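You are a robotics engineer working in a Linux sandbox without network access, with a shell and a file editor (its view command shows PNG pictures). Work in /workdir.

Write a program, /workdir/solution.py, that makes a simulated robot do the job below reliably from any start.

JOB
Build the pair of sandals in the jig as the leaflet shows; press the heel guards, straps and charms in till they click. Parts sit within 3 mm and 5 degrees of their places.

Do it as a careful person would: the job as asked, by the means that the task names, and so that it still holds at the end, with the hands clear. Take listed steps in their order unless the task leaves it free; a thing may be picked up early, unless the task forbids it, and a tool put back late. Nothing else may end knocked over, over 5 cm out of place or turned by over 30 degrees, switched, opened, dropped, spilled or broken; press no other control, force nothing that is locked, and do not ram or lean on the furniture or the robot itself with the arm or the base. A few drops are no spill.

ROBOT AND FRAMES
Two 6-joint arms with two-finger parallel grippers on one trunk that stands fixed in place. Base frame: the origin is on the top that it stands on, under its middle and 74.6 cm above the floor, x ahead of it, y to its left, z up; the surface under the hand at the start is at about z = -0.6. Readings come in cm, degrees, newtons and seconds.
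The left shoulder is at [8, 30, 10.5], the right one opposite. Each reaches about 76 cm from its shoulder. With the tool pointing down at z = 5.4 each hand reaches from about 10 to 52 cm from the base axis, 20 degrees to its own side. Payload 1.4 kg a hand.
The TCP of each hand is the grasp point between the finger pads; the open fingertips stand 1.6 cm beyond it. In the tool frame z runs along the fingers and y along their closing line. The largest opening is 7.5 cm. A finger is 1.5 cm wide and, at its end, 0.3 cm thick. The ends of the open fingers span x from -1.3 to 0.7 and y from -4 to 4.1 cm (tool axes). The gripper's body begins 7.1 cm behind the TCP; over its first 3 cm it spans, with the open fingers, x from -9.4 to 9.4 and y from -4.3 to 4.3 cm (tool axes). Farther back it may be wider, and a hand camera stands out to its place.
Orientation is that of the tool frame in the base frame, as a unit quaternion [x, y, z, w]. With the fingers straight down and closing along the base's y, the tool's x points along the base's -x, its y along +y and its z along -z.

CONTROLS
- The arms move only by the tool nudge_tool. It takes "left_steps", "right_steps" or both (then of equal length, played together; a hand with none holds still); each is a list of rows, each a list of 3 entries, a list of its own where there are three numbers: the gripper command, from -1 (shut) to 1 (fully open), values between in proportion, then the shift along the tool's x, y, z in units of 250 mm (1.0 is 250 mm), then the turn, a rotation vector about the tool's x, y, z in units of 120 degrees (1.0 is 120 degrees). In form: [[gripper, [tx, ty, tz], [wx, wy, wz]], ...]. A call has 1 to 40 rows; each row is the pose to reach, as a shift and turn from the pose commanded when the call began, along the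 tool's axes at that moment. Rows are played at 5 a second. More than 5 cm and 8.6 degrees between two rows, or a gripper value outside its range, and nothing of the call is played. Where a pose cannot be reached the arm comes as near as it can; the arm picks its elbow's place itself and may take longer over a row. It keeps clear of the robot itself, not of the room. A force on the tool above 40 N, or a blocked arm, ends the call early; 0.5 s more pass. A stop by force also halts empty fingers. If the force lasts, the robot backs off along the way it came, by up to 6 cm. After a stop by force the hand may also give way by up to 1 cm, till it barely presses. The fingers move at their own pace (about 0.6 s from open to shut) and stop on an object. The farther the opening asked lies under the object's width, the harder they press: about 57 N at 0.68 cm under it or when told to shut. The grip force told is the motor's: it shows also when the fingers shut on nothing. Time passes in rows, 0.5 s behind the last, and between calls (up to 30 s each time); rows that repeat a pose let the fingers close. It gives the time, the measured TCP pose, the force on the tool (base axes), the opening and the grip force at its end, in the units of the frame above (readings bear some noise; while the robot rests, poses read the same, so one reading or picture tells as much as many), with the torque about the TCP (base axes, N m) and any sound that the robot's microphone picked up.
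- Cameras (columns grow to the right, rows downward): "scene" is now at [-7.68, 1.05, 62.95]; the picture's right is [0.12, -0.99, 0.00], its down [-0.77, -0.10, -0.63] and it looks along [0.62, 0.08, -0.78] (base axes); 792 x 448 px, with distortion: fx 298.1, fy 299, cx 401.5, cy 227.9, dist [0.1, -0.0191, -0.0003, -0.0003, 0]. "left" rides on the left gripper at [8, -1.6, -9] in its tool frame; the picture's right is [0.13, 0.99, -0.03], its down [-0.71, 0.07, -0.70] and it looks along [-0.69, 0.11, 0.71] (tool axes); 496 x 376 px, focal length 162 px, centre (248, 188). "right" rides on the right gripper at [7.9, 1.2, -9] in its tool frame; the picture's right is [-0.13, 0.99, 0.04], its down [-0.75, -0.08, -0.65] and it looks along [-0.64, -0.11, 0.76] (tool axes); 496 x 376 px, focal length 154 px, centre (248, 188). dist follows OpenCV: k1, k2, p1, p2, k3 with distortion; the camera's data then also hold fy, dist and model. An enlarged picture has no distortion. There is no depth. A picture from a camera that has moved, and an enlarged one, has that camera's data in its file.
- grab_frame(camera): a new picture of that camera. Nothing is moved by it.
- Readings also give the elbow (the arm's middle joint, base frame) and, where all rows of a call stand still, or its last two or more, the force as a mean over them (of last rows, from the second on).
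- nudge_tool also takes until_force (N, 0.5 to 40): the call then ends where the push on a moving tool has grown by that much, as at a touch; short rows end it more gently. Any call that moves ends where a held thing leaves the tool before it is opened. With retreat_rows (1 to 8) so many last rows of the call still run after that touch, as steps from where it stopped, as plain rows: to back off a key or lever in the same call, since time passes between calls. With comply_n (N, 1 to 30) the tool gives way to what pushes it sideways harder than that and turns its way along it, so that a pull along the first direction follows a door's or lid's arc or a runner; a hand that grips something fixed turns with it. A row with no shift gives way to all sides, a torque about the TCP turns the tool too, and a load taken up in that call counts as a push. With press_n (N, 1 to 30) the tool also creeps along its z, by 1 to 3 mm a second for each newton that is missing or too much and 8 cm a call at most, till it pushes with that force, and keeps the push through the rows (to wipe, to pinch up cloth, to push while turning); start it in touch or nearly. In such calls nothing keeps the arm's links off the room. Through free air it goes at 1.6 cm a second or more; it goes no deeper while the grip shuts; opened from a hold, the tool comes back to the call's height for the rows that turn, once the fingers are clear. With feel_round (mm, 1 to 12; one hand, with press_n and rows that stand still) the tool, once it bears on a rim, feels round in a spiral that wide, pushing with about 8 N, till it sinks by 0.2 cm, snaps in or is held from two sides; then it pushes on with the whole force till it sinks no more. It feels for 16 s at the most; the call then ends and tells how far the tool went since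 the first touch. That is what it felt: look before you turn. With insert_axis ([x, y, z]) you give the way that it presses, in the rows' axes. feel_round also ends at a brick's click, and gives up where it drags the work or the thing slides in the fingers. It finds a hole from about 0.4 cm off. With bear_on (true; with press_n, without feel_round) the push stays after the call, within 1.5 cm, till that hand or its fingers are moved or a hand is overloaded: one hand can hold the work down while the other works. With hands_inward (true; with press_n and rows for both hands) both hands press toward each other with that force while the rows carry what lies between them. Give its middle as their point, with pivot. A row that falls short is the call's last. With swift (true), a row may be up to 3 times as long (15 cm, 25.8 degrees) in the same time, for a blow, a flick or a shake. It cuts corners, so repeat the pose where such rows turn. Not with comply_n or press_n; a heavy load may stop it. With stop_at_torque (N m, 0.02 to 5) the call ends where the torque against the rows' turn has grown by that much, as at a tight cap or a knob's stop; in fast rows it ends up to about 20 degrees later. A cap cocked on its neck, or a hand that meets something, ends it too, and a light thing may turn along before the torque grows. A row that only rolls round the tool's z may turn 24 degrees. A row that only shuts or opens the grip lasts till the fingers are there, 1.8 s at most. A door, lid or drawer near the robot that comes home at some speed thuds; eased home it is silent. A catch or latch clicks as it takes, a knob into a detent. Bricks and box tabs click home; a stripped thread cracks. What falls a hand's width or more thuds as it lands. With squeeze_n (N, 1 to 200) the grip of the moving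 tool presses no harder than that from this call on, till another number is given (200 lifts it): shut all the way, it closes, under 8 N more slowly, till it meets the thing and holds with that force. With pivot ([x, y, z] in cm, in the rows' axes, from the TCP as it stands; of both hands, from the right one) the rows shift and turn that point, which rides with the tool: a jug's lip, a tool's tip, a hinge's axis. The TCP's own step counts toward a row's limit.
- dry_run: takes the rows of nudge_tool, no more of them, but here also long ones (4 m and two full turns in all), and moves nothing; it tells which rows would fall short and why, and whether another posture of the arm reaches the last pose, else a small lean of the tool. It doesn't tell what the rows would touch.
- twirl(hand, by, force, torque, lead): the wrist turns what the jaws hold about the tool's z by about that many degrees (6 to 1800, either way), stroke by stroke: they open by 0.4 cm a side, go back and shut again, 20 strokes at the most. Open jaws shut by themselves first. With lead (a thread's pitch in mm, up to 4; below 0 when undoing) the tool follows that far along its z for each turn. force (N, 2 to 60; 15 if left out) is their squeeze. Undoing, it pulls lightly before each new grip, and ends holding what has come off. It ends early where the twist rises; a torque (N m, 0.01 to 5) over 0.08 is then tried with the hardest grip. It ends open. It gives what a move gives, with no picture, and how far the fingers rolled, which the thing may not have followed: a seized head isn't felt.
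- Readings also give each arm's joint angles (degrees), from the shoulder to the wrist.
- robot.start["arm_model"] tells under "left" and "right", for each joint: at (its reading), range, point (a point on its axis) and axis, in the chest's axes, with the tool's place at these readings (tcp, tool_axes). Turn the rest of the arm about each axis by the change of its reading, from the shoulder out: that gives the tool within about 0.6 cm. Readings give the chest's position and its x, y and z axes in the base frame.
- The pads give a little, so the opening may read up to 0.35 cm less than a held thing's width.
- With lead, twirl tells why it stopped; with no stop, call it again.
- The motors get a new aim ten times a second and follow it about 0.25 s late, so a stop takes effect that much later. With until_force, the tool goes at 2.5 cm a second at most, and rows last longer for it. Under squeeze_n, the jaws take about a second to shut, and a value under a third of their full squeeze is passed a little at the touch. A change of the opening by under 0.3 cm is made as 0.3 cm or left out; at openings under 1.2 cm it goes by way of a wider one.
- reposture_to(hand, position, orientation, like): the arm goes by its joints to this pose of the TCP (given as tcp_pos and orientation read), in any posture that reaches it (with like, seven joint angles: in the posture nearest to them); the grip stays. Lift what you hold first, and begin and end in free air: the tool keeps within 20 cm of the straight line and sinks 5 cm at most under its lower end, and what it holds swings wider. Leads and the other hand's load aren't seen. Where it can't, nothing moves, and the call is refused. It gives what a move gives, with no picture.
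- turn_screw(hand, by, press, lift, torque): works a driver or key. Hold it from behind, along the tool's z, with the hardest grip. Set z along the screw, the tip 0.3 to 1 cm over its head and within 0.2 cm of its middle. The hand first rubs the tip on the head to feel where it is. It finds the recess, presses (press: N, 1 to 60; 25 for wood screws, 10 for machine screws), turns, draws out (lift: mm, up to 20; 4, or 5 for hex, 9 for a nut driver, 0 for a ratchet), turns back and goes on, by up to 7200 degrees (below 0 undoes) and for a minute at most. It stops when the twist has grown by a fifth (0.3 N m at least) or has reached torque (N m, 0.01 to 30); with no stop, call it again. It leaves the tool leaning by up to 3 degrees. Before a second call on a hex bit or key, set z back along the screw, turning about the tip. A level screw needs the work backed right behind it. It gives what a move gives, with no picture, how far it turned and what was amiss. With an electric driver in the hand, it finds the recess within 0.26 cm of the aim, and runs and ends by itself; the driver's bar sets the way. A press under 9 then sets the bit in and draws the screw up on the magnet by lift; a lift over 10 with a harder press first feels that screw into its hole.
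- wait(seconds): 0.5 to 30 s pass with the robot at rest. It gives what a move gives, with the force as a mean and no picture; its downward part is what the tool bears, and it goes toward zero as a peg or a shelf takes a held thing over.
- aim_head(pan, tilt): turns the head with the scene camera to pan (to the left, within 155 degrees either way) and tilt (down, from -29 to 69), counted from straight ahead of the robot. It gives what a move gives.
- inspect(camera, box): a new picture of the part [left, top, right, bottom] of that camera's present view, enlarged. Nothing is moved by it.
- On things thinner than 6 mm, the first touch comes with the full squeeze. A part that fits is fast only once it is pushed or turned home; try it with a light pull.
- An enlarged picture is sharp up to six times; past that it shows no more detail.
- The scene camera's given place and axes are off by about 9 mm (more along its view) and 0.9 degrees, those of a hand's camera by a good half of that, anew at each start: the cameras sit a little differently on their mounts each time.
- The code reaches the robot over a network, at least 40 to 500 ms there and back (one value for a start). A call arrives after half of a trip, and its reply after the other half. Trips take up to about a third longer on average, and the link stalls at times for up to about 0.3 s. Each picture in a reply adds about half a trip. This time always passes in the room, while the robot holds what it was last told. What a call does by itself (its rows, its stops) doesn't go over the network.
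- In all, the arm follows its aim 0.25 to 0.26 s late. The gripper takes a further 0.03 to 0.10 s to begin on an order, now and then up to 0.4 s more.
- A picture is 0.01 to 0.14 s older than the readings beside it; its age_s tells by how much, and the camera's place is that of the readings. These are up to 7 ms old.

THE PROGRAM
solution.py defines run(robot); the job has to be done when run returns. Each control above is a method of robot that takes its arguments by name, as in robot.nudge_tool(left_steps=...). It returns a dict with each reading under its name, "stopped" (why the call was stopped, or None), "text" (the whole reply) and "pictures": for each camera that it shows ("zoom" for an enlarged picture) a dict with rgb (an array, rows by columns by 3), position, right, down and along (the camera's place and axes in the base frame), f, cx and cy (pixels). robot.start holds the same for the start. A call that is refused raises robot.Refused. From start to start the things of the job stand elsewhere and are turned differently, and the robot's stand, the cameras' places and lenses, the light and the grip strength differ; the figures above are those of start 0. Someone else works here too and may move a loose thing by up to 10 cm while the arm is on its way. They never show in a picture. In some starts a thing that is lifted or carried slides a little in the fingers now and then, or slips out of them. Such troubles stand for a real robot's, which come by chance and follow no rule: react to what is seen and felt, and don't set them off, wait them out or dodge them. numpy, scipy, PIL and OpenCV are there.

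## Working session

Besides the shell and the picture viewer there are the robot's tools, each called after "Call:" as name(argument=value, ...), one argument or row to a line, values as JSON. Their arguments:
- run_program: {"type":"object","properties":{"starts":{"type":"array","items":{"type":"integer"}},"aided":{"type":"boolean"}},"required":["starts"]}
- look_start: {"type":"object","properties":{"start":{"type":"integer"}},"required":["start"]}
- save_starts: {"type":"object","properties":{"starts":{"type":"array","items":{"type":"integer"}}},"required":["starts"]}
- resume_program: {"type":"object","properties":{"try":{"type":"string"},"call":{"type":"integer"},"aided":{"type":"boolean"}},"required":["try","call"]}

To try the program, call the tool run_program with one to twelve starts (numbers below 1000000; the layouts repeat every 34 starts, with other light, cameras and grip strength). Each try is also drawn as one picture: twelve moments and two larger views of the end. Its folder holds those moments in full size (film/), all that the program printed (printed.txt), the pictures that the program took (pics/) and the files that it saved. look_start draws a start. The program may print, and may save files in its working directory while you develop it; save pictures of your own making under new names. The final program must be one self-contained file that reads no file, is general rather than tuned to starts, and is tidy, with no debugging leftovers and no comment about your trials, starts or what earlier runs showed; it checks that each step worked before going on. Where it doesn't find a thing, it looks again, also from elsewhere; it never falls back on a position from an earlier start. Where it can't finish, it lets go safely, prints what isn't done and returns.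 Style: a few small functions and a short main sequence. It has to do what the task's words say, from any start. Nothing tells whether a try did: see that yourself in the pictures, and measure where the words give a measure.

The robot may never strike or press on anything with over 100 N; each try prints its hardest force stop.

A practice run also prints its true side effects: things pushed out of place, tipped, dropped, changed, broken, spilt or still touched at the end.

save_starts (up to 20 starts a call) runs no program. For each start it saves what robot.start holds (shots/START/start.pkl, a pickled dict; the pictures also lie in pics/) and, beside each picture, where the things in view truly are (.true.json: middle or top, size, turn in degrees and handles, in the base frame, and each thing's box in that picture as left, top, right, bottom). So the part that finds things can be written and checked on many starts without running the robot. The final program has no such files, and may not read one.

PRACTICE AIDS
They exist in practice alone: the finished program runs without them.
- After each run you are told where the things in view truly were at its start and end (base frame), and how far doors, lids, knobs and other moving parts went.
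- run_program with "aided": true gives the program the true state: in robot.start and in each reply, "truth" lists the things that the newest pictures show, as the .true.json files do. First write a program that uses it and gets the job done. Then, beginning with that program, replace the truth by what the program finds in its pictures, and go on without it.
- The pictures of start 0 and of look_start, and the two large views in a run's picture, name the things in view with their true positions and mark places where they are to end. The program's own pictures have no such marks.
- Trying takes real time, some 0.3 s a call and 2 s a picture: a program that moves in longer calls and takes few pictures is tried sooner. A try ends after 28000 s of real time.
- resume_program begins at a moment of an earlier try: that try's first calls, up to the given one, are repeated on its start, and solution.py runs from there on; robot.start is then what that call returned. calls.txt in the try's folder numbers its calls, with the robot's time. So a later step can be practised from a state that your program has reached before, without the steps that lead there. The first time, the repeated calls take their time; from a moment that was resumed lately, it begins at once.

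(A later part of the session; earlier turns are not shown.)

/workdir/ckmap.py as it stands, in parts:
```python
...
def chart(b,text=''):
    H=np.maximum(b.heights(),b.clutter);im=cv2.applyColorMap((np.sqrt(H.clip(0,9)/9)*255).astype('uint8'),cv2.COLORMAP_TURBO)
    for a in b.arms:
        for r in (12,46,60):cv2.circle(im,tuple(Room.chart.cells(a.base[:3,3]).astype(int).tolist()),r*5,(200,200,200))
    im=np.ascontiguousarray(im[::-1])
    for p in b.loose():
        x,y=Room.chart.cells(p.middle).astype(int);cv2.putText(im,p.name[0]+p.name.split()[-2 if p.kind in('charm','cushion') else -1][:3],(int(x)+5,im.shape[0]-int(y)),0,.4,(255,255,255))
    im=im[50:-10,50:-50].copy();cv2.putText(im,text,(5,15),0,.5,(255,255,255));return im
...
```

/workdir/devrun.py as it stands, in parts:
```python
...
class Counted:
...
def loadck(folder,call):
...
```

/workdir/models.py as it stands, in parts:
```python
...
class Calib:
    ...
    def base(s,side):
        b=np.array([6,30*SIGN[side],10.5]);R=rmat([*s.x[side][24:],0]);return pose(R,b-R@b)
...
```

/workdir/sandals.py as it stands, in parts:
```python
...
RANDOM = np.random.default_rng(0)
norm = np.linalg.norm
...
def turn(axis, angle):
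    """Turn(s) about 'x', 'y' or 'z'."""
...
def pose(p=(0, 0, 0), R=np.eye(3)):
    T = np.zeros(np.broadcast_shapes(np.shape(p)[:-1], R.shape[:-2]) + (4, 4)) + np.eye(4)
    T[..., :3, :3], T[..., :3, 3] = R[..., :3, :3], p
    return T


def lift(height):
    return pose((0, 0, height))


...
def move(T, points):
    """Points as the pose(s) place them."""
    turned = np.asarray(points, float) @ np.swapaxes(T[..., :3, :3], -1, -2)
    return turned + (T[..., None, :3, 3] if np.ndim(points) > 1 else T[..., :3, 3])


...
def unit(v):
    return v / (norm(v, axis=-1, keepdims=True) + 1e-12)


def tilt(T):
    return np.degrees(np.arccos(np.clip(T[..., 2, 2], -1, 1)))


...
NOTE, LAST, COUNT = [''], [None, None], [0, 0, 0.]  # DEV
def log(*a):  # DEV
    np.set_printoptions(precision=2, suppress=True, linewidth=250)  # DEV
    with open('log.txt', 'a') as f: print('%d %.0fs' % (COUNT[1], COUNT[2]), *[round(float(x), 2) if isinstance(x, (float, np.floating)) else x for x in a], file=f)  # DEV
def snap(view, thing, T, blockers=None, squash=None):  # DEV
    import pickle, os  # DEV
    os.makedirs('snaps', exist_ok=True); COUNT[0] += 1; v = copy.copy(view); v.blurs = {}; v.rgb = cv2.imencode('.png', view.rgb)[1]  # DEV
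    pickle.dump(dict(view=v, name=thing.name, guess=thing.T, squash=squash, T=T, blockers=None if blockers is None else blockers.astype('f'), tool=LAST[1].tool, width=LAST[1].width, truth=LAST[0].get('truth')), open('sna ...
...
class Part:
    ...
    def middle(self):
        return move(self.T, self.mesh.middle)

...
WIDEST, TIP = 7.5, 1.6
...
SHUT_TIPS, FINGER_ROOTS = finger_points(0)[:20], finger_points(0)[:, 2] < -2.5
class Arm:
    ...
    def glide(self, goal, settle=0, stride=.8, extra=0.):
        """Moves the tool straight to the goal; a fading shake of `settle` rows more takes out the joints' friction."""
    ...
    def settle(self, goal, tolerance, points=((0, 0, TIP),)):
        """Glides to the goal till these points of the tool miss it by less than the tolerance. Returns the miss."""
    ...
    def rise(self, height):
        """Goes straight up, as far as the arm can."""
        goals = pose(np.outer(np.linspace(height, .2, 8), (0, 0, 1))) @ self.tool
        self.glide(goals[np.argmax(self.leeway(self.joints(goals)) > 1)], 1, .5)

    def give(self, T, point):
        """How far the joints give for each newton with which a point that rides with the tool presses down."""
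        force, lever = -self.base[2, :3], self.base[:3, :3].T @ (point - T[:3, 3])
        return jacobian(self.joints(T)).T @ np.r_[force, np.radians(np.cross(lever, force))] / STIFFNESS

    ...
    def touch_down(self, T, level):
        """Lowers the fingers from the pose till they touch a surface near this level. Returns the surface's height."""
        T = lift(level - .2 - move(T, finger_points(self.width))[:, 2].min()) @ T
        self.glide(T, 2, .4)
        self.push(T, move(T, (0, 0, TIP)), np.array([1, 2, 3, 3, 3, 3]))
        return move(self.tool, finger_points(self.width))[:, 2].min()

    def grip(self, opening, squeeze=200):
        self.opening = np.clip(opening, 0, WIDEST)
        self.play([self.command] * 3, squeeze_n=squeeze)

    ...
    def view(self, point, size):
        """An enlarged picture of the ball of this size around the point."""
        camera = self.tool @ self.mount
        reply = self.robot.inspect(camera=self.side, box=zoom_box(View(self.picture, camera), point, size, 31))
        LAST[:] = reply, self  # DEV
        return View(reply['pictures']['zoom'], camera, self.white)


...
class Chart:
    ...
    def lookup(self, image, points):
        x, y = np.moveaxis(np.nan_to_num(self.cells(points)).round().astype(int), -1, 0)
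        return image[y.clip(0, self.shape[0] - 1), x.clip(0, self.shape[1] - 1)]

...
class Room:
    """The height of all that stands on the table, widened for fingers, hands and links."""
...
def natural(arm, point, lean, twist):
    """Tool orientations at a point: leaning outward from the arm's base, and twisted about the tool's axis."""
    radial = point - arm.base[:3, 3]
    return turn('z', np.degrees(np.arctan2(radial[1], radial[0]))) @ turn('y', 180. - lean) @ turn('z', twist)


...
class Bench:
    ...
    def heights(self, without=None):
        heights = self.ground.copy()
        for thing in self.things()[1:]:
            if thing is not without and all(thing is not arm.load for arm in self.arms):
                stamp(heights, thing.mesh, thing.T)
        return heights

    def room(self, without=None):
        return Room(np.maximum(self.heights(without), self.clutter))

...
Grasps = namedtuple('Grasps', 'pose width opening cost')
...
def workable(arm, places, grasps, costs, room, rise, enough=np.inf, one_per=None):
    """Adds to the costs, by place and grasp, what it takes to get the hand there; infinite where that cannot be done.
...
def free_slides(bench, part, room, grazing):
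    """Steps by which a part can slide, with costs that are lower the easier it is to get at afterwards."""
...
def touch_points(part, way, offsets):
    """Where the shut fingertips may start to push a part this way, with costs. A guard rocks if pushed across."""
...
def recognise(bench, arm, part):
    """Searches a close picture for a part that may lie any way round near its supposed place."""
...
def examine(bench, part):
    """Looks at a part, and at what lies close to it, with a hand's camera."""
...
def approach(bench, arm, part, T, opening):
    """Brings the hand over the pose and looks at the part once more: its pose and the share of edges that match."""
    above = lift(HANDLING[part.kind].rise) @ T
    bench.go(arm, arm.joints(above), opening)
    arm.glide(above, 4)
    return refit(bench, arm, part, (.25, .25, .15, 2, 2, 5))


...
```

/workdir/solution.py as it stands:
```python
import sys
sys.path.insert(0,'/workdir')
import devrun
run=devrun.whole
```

View /workdir/v/b.png

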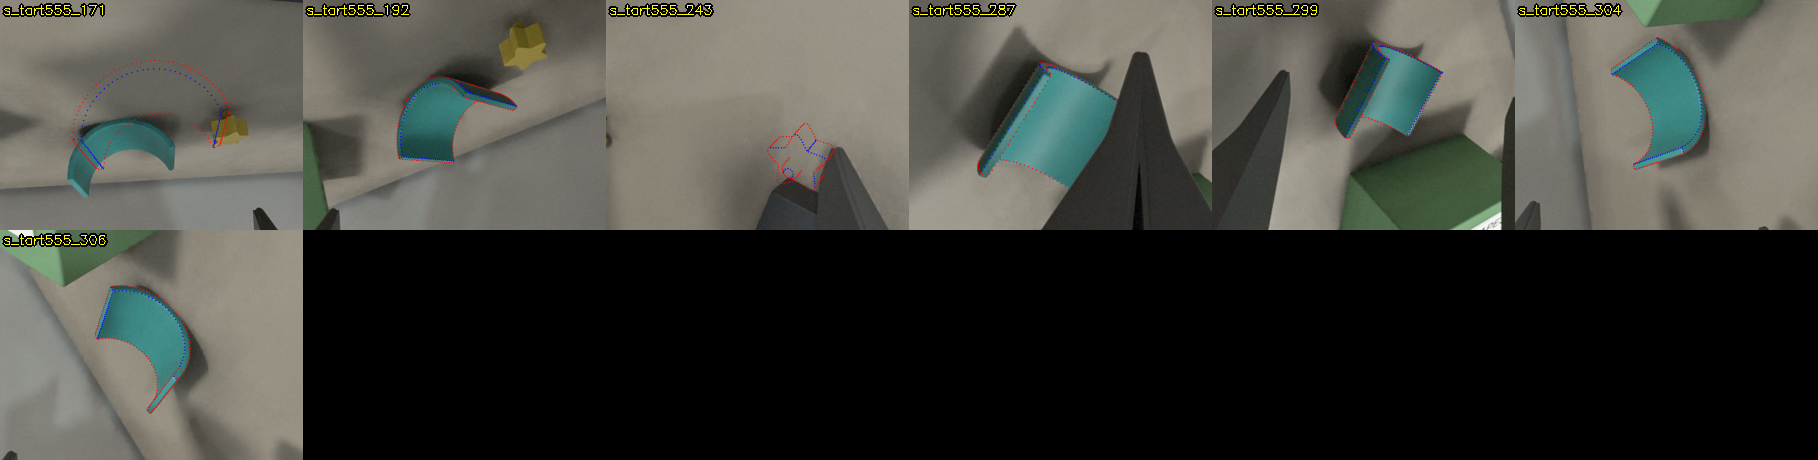

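View /workdir/v/a.png

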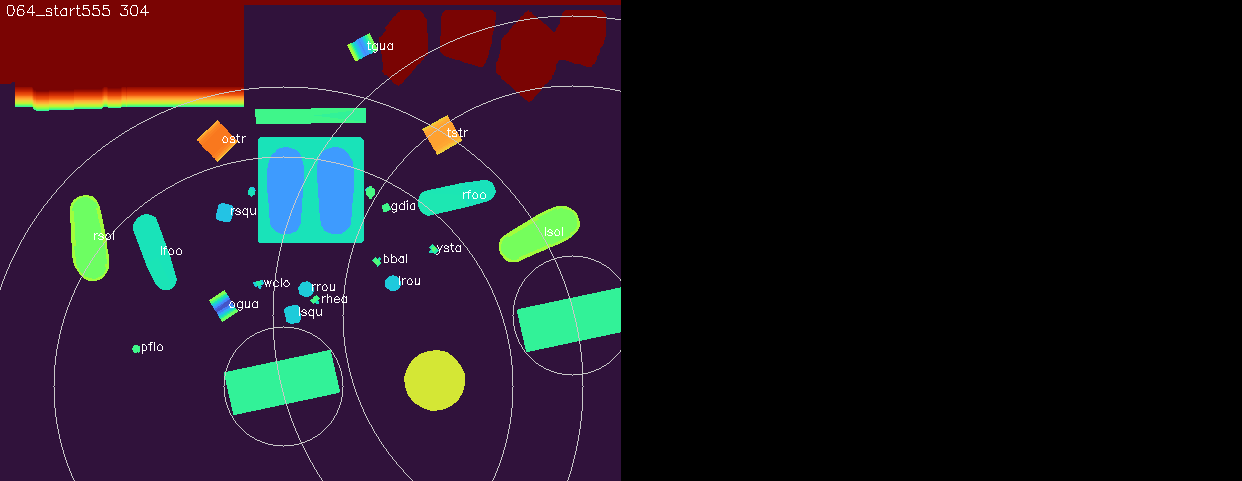

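```bash
cd /workdir; cat > t118.py <<'E'
import sys,pickle,devrun,time
import sandals
from sandals import *
np.set_printoptions(precision=2,suppress=True,linewidth=200)
for ck in (280,304):
    b=devrun.loadck('064_start555',ck);p=b.parts[9];room=b.room();without=b.room(p)
    print(ck,p.middle,'axis',p.T[:3,2],[norm((p.middle-a.base[:3,3])[:2]) for a in b.arms])
    sl=list(free_slides(b,p,without,False));print(' slides',sorted({int(np.degrees(np.arctan2(s[1],s[0]))%360+.5) for s,_ in sl}))
    for arm in b.arms:
        aside,lean,twist=RANDOM.uniform((-50,25,-120),(50,62,120),(20000,3)).T
        poses=turn('z',aside)@natural(arm,p.middle,lean,twist)@pose((-.07,0,.7-TIP))
        poses[:,2,3]+=.35-move(poses,SHUT_TIPS)[...,2].min(1)
        g=Grasps(poses,*np.zeros((3,len(poses))))
        for ang in range(180,346,15):
            way=np.array([np.cos(np.radians(ang)),np.sin(np.radians(ang)),0]);out=[]
            for pt,c,back in touch_points(p,way,[0]):
                t=workable(arm,pose(pt)[None],g,np.zeros((1,len(poses))),room,3.4)[0];ok=np.isfinite(t)
                out.append('%.1f:%d'%(back,ok.sum())+(' (a%.0f l%.0f t%.0f)'%(np.median(aside[ok]),np.median(lean[ok]),np.median(abs(twist[ok]))) if ok.any() else ''))
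            print('  ',arm.side,ang,*out)
E
OPENBLAS_NUM_THREADS=1 python3 t118.py 2>&1 | grep -v Warn
```

```text
280 [ 8.7  27.86  1.04] axis [ 0.3  -0.95 -0.  ] [np.float64(68.46602372169525), np.float64(68.50794952231175)]
 slides [0, 15, 30, 180, 195, 210, 225, 240, 255, 270, 285, 300, 315, 330, 345]
   left 180 0.7:0 1.2:0 2.0:0 3.0:0
   left 195 0.7:0 1.2:0 2.0:0 3.0:0
   left 210 0.7:0 1.2:0 2.0:0 3.0:0
   left 225 0.7:0 1.2:0 2.0:0 3.0:0
   left 240 0.7:0 1.2:0 2.0:0 3.0:0
   left 255 0.7:0 1.2:0 2.0:0 3.0:0
   left 270 0.7:0 1.2:0 2.0:0 3.0:0
   left 285 0.7:0 1.2:7 (a-25 l52 t93) 2.0:14 (a-23 l54 t86) 3.0:4 (a-22 l57 t84)
   left 300 0.7:5 (a-15 l47 t100) 1.2:5 (a-15 l47 t104) 2.0:16 (a-23 l53 t85) 3.0:12 (a-21 l55 t82)
   left 315 0.7:0 1.2:0 2.0:21 (a-20 l52 t78) 3.0:49 (a-8 l53 t83)
   left 330 0.7:0 1.2:0 2.0:88 (a-5 l55 t94) 3.0:203 (a-6 l54 t88)
   left 345 0.7:0 1.2:156 (a-3 l52 t97) 2.0:467 (a-8 l50 t89) 3.0:676 (a-1 l50 t89)
   right 180 0.7:0 1.2:0 2.0:0 3.0:0
   right 195 0.7:0 1.2:0 2.0:0 3.0:0
   right 210 0.7:0 1.2:0 2.0:0 3.0:0
   right 225 0.7:0 1.2:0 2.0:0 3.0:0
   right 240 0.7:0 1.2:0 2.0:0 3.0:0
   right 255 0.7:0 1.2:0 2.0:0 3.0:0
   right 270 0.7:0 1.2:0 2.0:0 3.0:0
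   right 285 0.7:0 1.2:0 2.0:0 3.0:0
   right 300 0.7:0 1.2:0 2.0:0 3.0:0
   right 315 0.7:0 1.2:0 2.0:0 3.0:0
   right 330 0.7:0 1.2:0 2.0:0 3.0:0
   right 345 0.7:0 1.2:0 2.0:0 3.0:0
304 [10.27 28.55  1.04] axis [ 0.46 -0.89 -0.  ] [np.float64(69.48235261549408), np.float64(68.06498751836754)]
 slides [195, 210, 225, 240, 255, 270, 285, 300]
   left 180 0.7:0 1.2:0 2.0:0 3.0:0
   left 195 0.7:0 1.2:0 2.0:0 3.0:0
   left 210 0.7:0 1.2:0 2.0:0 3.0:0
   left 225 0.7:0 1.2:0 2.0:0 3.0:0
   left 240 0.7:0 1.2:0 2.0:0 3.0:0
   left 255 0.7:0 1.2:0 2.0:0 3.0:0
   left 270 0.7:0 1.2:0 2.0:0 3.0:0
   left 285 0.7:0 1.2:0 2.0:0 3.0:0
   left 300 0.7:0 1.2:0 2.0:0 3.0:0
   left 315 0.7:0 1.2:0 2.0:0 3.0:0
   left 330 0.7:0 1.2:0 2.0:7 (a-9 l57 t93) 3.0:39 (a-23 l55 t88)
   left 345 0.7:0 1.2:31 (a-8 l54 t94) 2.0:151 (a-18 l52 t89) 3.0:338 (a-7 l52 t88)
   right 180 0.7:0 1.2:0 2.0:0 3.0:0
   right 195 0.7:0 1.2:0 2.0:0 3.0:0
   right 210 0.7:0 1.2:0 2.0:0 3.0:0
   right 225 0.7:0 1.2:0 2.0:0 3.0:0
   right 240 0.7:0 1.2:0 2.0:0 3.0:0
   right 255 0.7:0 1.2:0 2.0:0 3.0:0
   right 270 0.7:0 1.2:0 2.0:0 3.0:0
   right 285 0.7:0 1.2:0 2.0:0 3.0:0
   right 300 0.7:0 1.2:0 2.0:0 3.0:0
   right 315 0.7:0 1.2:0 2.0:0 3.0:0
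   right 330 0.7:0 1.2:0 2.0:0 3.0:0
   right 345 0.7:0 1.2:0 2.0:0 3.0:0
```

```bash
cd /workdir; cat devrun.py; ls runs/064_start555 | grep ck | head -12 | tr '\n' ' '; cat t109.py
```

```text
"""dev wrapper: counts calls, pickles checkpoints; RESUME=(folder,call) continues from one"""
import re,pickle,sys,traceback,time
import sandals
from sandals import *
class Counted:
    def __init__(s,robot):s.r=robot;s.start=robot.start;s.Refused=robot.Refused
    def __getattr__(s,n):
        f=getattr(s.r,n)
        def g(**k):
            COUNT[1]+=1
            r=f(**k);COUNT[2]=r.get('time_s',COUNT[2])
            if n in('nudge_tool','wait'):
                odd=[l for l in r['text'].split('\n') if not re.match(r'(left|right)(_tcp|_orien|_contact|_torque|_grip|_joint|_elbow|_mean| joints allow)|chest|head pan|time_s|stops so far|hardest press',l)]
                if odd:log('   TEXT',' | '.join(odd)[:200])
            return r
        return g
def save(bench):
    R=bench.robot;bench.robot=None;keepers=[(a.robot,a.reply) for a in bench.arms]
    for a in bench.arms:a.robot=None;a.reply={k:v for k,v in a.reply.items() if k!='pictures'}
    M=[(p,p.mesh) for p in [bench.rack]+bench.parts]
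    for p,m in M:p.mesh=None
    import gzip
    with gzip.open('ck%04d.pkl'%COUNT[1],'wb',1) as f:pickle.dump(bench,f)
    for p,m in M:p.mesh=m
    bench.robot=R
    for a in bench.arms:a.robot=R
def loadck(folder,call):
    import gzip;f='/workdir/runs/%s/ck%04d.pkl'%(folder,call)
    try:bench=pickle.load(gzip.open(f))
    except gzip.BadGzipFile:bench=pickle.load(open(f,'rb'))
    rack,parts=make_parts()
    for p,n in zip([bench.rack]+bench.parts,[rack]+parts):
        p.mesh,p.seat,p.entry,p.rests=n.mesh,n.seat,n.entry,n.rests
        for k,v in n.__dict__.items():p.__dict__.setdefault(k,v)
    return bench
def reach(b,p):
    examine(b,p)
    if any(len(ways_to_take(a,p,b.room(p)).pose) for a in b.arms):p.ok=True
    else:set_aside(b,p)
def go(robot,resume=None,last=18,then=None):
    robot=Counted(robot);t0=time.time()
    if resume:
        bench=loadck(*resume);bench.robot=robot;COUNT[1]=resume[1]
        for a in bench.arms:a.robot=robot;a.handled=None
    else:
        bench=Bench(robot);bench.prepare()
    todo=list(bench.parts[:last] if isinstance(last,int) else bench.parts if last=='reach' else [bench.parts[i] for i in last]);spent=Counter();skip=set();now=None;dumped=resume
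    while 1:
        lost=[p for p in bench.parts if p not in skip and (p.T is None or p.kind=='charm' and not p.confirmed)]
        if not lost and not dumped:
            dumped=1;pickle.dump((bench.stand,{p.name:p.T for p in [bench.rack]+bench.parts},bench.clutter.astype('f2')),open('layout.pkl','wb'))
            if last=='reach':todo=[p for p in todo if p not in skip and not any(len(ways_to_take(a,p,bench.room(p)).pose) for a in bench.arms)]
        left=[p for p in todo if p not in skip and (not hasattr(p,'ok') if last=='reach' else not p.placed and p.host.placed and not any(o in skip and o.host is p.host and o.T is not None and bench.jig.distance_to([o.middle])<0 for o in bench.parts))]
        if not left:break
        step,part=(examine,lost[0]) if lost else (reach if last=='reach' else advance,left[0])
        if part is not now and (not lost or part.T is None):now=part;log('==',part.name,'real %.0f cpu %.0f'%(time.time()-t0,time.process_time()))
        if spent[part]>(130 if last=='reach' else 600 if part is bench.parts[0] else 400):skip.add(part);log('GAVE UP');continue
        if step is not examine:save(bench)
        c=COUNT[1]
        try:attempt(bench,step,part)
        except Exception:log('CRASH',traceback.format_exc());spent[part]+=100
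        spent[part]+=max(COUNT[1]-c,12)
    log('ALL DONE');save(bench)
    bench.raise_arms()
def whole(robot):
    """the real run(), with checkpoints"""
    t0=time.time();real=sandals.attempt;now=[None,None]
    def attempt(bench,step,part):
        now[1]=bench
        if part is not now[0] and (step is not examine or part.T is None):now[0]=part;log('==',part.name,'real %.0f cpu %.0f'%(time.time()-t0,time.process_time()))
        if step is not examine:save(bench)
        return real(bench,step,part)
    sandals.attempt=attempt
    sandals.run(Counted(robot))
    log('ALL DONE' if all(p.placed for p in now[1].parts) else 'GAVE UP');save(now[1])
ck0121.pkl ck0143.pkl ck0164.pkl ck0172.pkl ck0192.pkl ck0199.pkl ck0207.pkl ck0228.pkl ck0244.pkl ck0258.pkl ck0280.pkl ck0299.pkl """t109.py count layouts.. : charms in awkward places behind the jig; kinematic set_aside"""
import sys
A=[int(a) for a in sys.argv[1:]];sys.argv=sys.argv[:1]
from kin import *
def case(n,k):
    R=np.random.default_rng(1000*n+k);b=bench(n);p=b.parts[12+R.integers(6)]
    for a in b.arms:park(a,b.room())
    H=np.maximum(b.heights(p),b.clutter)
    for _ in range(999):
        rests=[r for r in p.rests if r[2]>-.99]
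        T=pose((R.uniform(-16,16),R.uniform(11,23),0))@turn('z',R.uniform(0,360))@righted(rests[R.integers(len(rests))])@pose(-p.mesh.middle)
        T=lift(-move(T,p.mesh.hull)[:,2].min())@T
        hit=lambda T:Room.chart.lookup(H,move(T,p.mesh.points)).max()>0
        if hit(T):continue
        if k%3:
            a=R.uniform(0,7);s=pose((.1*np.cos(a),.1*np.sin(a),0))
            for _ in range(50):
                if not hit(T):T=s@T
            if not hit(T) or T[1,3]>24:continue
        break
    p.T=T;return b,p
if __name__=='__main__':
  for n in A[1:]:
    for k in range(A[0]):
        b,p=case(n,k);LOG.clear();at=p.middle.round(1);t0=time.time();tl=tilt(p.T)
        r=min(norm((p.middle-a.base[:3,3])[:2]) for a in b.arms)
        for _ in range(14):
            attempt(b,S.set_aside,p)
            if p.middle[1]<9 or sum('TROUBLE' in l for l in LOG)>3:break
        seq=''.join((('a' if l[1]=='a' else 's').upper() if p.name in l else l[1]) if l.startswith((' aside',' shove')) else '!'*('TROUBLE' in l) for l in LOG)
        print(n,k,p.name.split()[1],at[:2],'r %.0f tilt %.0f'%(r,tl),seq,'' if p.middle[1]<9 else 'FAIL %s'%p.middle.round(1),'%.0fs'%(time.time()-t0),flush=True)
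```

```bash
cd /workdir; cat > e2.py <<'E'
import devrun,traceback
from sandals import *
def drag(b,p,leans,force):
    examine(b,p);room=b.room()
    arm=min(b.arms,key=lambda a:abs(norm((p.middle-a.base[:3,3])[:2])-(55 if leans[0]>25 else 40)))
    H=b.heights();pt=p.middle.copy();pt[2]=Room.chart.lookup(H,pt)
    aside,lean,twist=RANDOM.uniform((-20,leans[0],-120),(20,leans[1],120),(1500,3)).T
    poses=turn('z',aside)@natural(arm,p.middle,lean,twist)@pose((-.07,0,-TIP))
    tips=move(poses,SHUT_TIPS);low=tips[np.arange(len(tips)),tips[...,2].argmin(1)]
    poses[:,:3,3]+=(0,0,.45)-low
    g=Grasps(poses,*np.zeros((3,len(poses))))
    t=workable(arm,pose(pt)[None],g,np.zeros((1,len(poses))),room,2)[0]
    if not np.isfinite(t).any():return log('DRAG none',p.name)
    k=t.argmin();T=pose(pt)@poses[k];step=3*unit((arm.base[:3,3]-p.middle)*(1,1,0))
    start,share=approach(b,arm,p,T,0);start=start if share>.58 else p.T
    T=pose((move(start,p.mesh.middle)-p.middle)*(1,1,0))@T
    arm.settle(T,.2);h=arm.touch_down(T,pt[2])-pt[2]
    T=lift(h-.45)@T
    arm.glide(pose(step)@T,2,.3,force*arm.give(T,move(T,(0,0,TIP))))
    snap(arm.view(move(arm.tool,(0,0,TIP)),10),p,pose(step)@start)
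    f=arm.reply[arm.side+'_contact_force'];arm.rise(3);arm.grip(WIDEST);before=p.middle
    for s in (1,0):
        p.T=pose(s*step)@start
        if recognise(b,arm,p):break
    log('DRAG',p.name,arm.side,'r',norm((before-arm.base[:3,3])[:2]),'lean',lean[k],'twist',twist[k],'h',h,'tilt',tilt(start),tilt(p.T),'wanted',step,'got',p.middle-before,f)
def run(robot):
    robot=devrun.Counted(robot);b=devrun.loadck('064_start555',121);b.robot=robot;COUNT[1]=121
    for a in b.arms:a.robot=robot;a.handled=None
    for i,leans,force in ((9,(40,60),2),(14,(35,60),2),(10,(30,45),2),(13,(20,40),2),(12,(0,20),2),(8,(20,40),2),(6,(30,45),3),(1,(35,50),3),(15,(10,30),2),(16,(0,20),2),(5,(20,40),2)):
        try:drag(b,b.parts[i],leans,force)
        except Exception:log('DRAG fail',b.parts[i].name,traceback.format_exc()[-150:])
E
printf "import sys\nsys.path.insert(0,'/workdir')\nfrom e2 import run\n" > solution.py
```

```text
(no output)
```

Call:
resume_program(
  try="064_start555",
  call=121,
)

```text
start 555: the program ran to its end; ended at 556 s after 164 calls; force stops 0; side effects: none; picture: runs/065_start555/film.png
truly, at the start (base frame, cm): left-foot sandal sole middle [23.8, -26.5, 0.3], turned -165.0 degrees; round heel cushion middle [22.6, 21.4, -0.4], turned 46.0 degrees; square toe cushion middle [40.9, 34.1, -0.4], turned -26.0 degrees; left-foot footbed middle [36.1, 49.4, -0.3], turned -81.0 degrees; right-foot sandal sole middle [41.8, 62.0, 0.3], turned 85.0 degrees; round heel cushion middle [20.1, 4.2, -0.4], turned 12.0 degrees; square toe cushion middle [18.2, 25.1, -0.4], turned 176.0 degrees; right-foot footbed middle [34.5, -11.9, -0.3], turned 0.0 degrees; orange heel guard middle [22.6, 38.1, 0.3], turned 20.0 degrees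; orange sandal strap middle [55.8, 32.4, 1.5], turned 31.0 degrees; yellow star charm middle [65.4, 7.2, -0.1], turned 85.0 degrees; blue ball charm middle [54.8, 25.6, -0.1], turned -77.0 degrees; white cloud charm middle [25.4, 30.5, -0.2], turned 95.0 degrees; teal heel guard middle [62.0, 3.2, 0.3], turned 102.0 degrees; teal sandal strap middle [47.1, -11.7, 1.5], turned -162.0 degrees; purple flower charm middle [46.3, 10.4, 0.3], turned -11.0 degrees
truly, at the end (base frame, cm): left-foot sandal sole middle [23.8, -26.5, 0.3], turned -165.0 degrees; round heel cushion middle [22.6, 21.4, -0.4], turned 46.0 degrees; square toe cushion middle [40.4, 33.9, -0.4], turned -27.0 degrees; left-foot footbed middle [35.7, 49.2, -0.3], turned -81.0 degrees; right-foot sandal sole middle [41.0, 61.3, 0.3], turned 85.0 degrees; round heel cushion middle [20.1, 4.2, -0.4], turned 12.0 degrees; square toe cushion middle [18.2, 25.1, -0.4], turned 176.0 degrees; right-foot footbed middle [34.5, -11.9, -0.3], turned 0.0 degrees; orange heel guard middle [22.1, 37.9, 0.3], turned 20.0 degrees; orange sandal strap middle [54.4, 32.4, 1.5], turned 27.0 degrees; yellow star charm middle [63.5, 6.7, -0.1], turned 49.0 degrees; blue ball charm middle [57.3, 26.5, -0.2], turned 75.0 degrees; white cloud charm middle [20.3, 31.6, -0.2], turned 97.0 degrees; teal heel guard middle [61.6, 3.5, 0.3], turned 99.0 degrees; teal sandal strap middle [47.1, -11.7, 1.5], turned -162.0 degrees; purple flower charm middle [46.3, 10.4, 0.3], turned -11.0 degrees
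```

```bash
cd /workdir; cp solution_061.py solution.py; grep -h DRAG runs/065*/log.txt | cut -c1-230
```

```text
139 244s DRAG teal heel guard left r 63.56 lean 42.46 twist 0.12 h -0.09 tilt 90.4 90.0 wanted [-0.66 -2.93  0.  ] got [-0.1  -0.44 -0.05] [-5.6, 2.6, 0.2]
157 294s DRAG yellow star charm left r 64.99 lean 45.25 twist -11.25 h -1.23 tilt 0.99 90.0 wanted [-0.43 -2.97  0.  ] got [ 0.61 -1.84 -0.03] [3.0, 0.3, 3.1]
171 325s DRAG orange strap left r 51.49 lean 30.1 twist 1.85 h -0.4 tilt 0.53 0.0 wanted [ 0.78 -2.9   0.  ] got [ 0.41 -1.49  0.  ] [-0.9, -1.5, 0.2]
185 352s DRAG blue ball charm left r 50.61 lean 20.14 twist 0.55 h -0.14 tilt 0.77 43.31 wanted [ 0.38 -2.98  0.  ] got [-1.4   1.97 -0.1 ] [-4.2, 0.0, -0.8]
198 381s DRAG white cloud charm left r 20.87 lean 0.03 twist 4.12 h -0.54 tilt 90.0 90.0 wanted [ 0.76 -2.9   0.  ] got [ 0.17 -5.2  -0.  ] [-0.5, -1.2, -1.5]
212 407s DRAG orange heel guard left r 19.86 lean 21.25 twist -0.15 h -0.3 tilt 90.28 90.0 wanted [ 1.79 -2.4   0.  ] got [ 0.3  -0.32 -0.01] [2.1, 0.4, -0.5]
226 432s DRAG left footbed left r 37.34 lean 30.15 twist -0.02 h -0.17 tilt 0.9 0.0 wanted [ 2.08 -2.16  0.  ] got [ 0.35 -0.4   0.  ] [1.8, 1.2, 2.0]
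240 457s DRAG right sole left r 49.39 lean 36.02 twist -0.47 h -0.09 tilt 0.54 0.0 wanted [ 2.39 -1.81  0.  ] got [ 0.96 -0.65  0.  ] [0.2, 1.0, 0.9]
253 485s DRAG green diamond charm left r 41.14 lean 10.09 twist 1.2 h -0.2 tilt 0.33 47.4 wanted [-1.51 -2.59  0.  ] got [ 0.14 -0.42 -0.13] [0.1, -0.9, 0.5]
270 522s DRAG red heart charm right r 51.74 lean 9.88 twist 117.65 h -0.24 tilt 89.22 90.0 wanted [ 3.   -0.17  0.  ] got [-0.28 -0.62 -0.  ] [-0.5, -3.8, -0.3]
285 556s DRAG right square cushion left r 36.75 lean 21.6 twist -0.22 h -0.16 tilt 0.56 0.0 wanted [ 0.96 -2.84  0.  ] got [ 0.19 -0.41 -0.  ] [2.3, 1.4, 0.6]
```

```bash
cd /workdir; ls src; cat build.sh; diff -rq src src_064 && echo same
```

```text
1_geometry.py
1z_dev.py
2_parts.py
3_vision.py
4_arm.py
5_survey.py
6_moves.py
7_bench.py
8_grasps.py
9_skills.py
#!/bin/sh
# sandals.py = all sections; ./build.sh final -> solution.py without DEV lines
export LC_ALL=C; cd /workdir; cat src/[0-9]*.py > sandals.py
[ "$1" = final ] && grep -v '# DEV' sandals.py | sed 's/, like=None//' > solution.py
python3 -c "import sandals"
same
```

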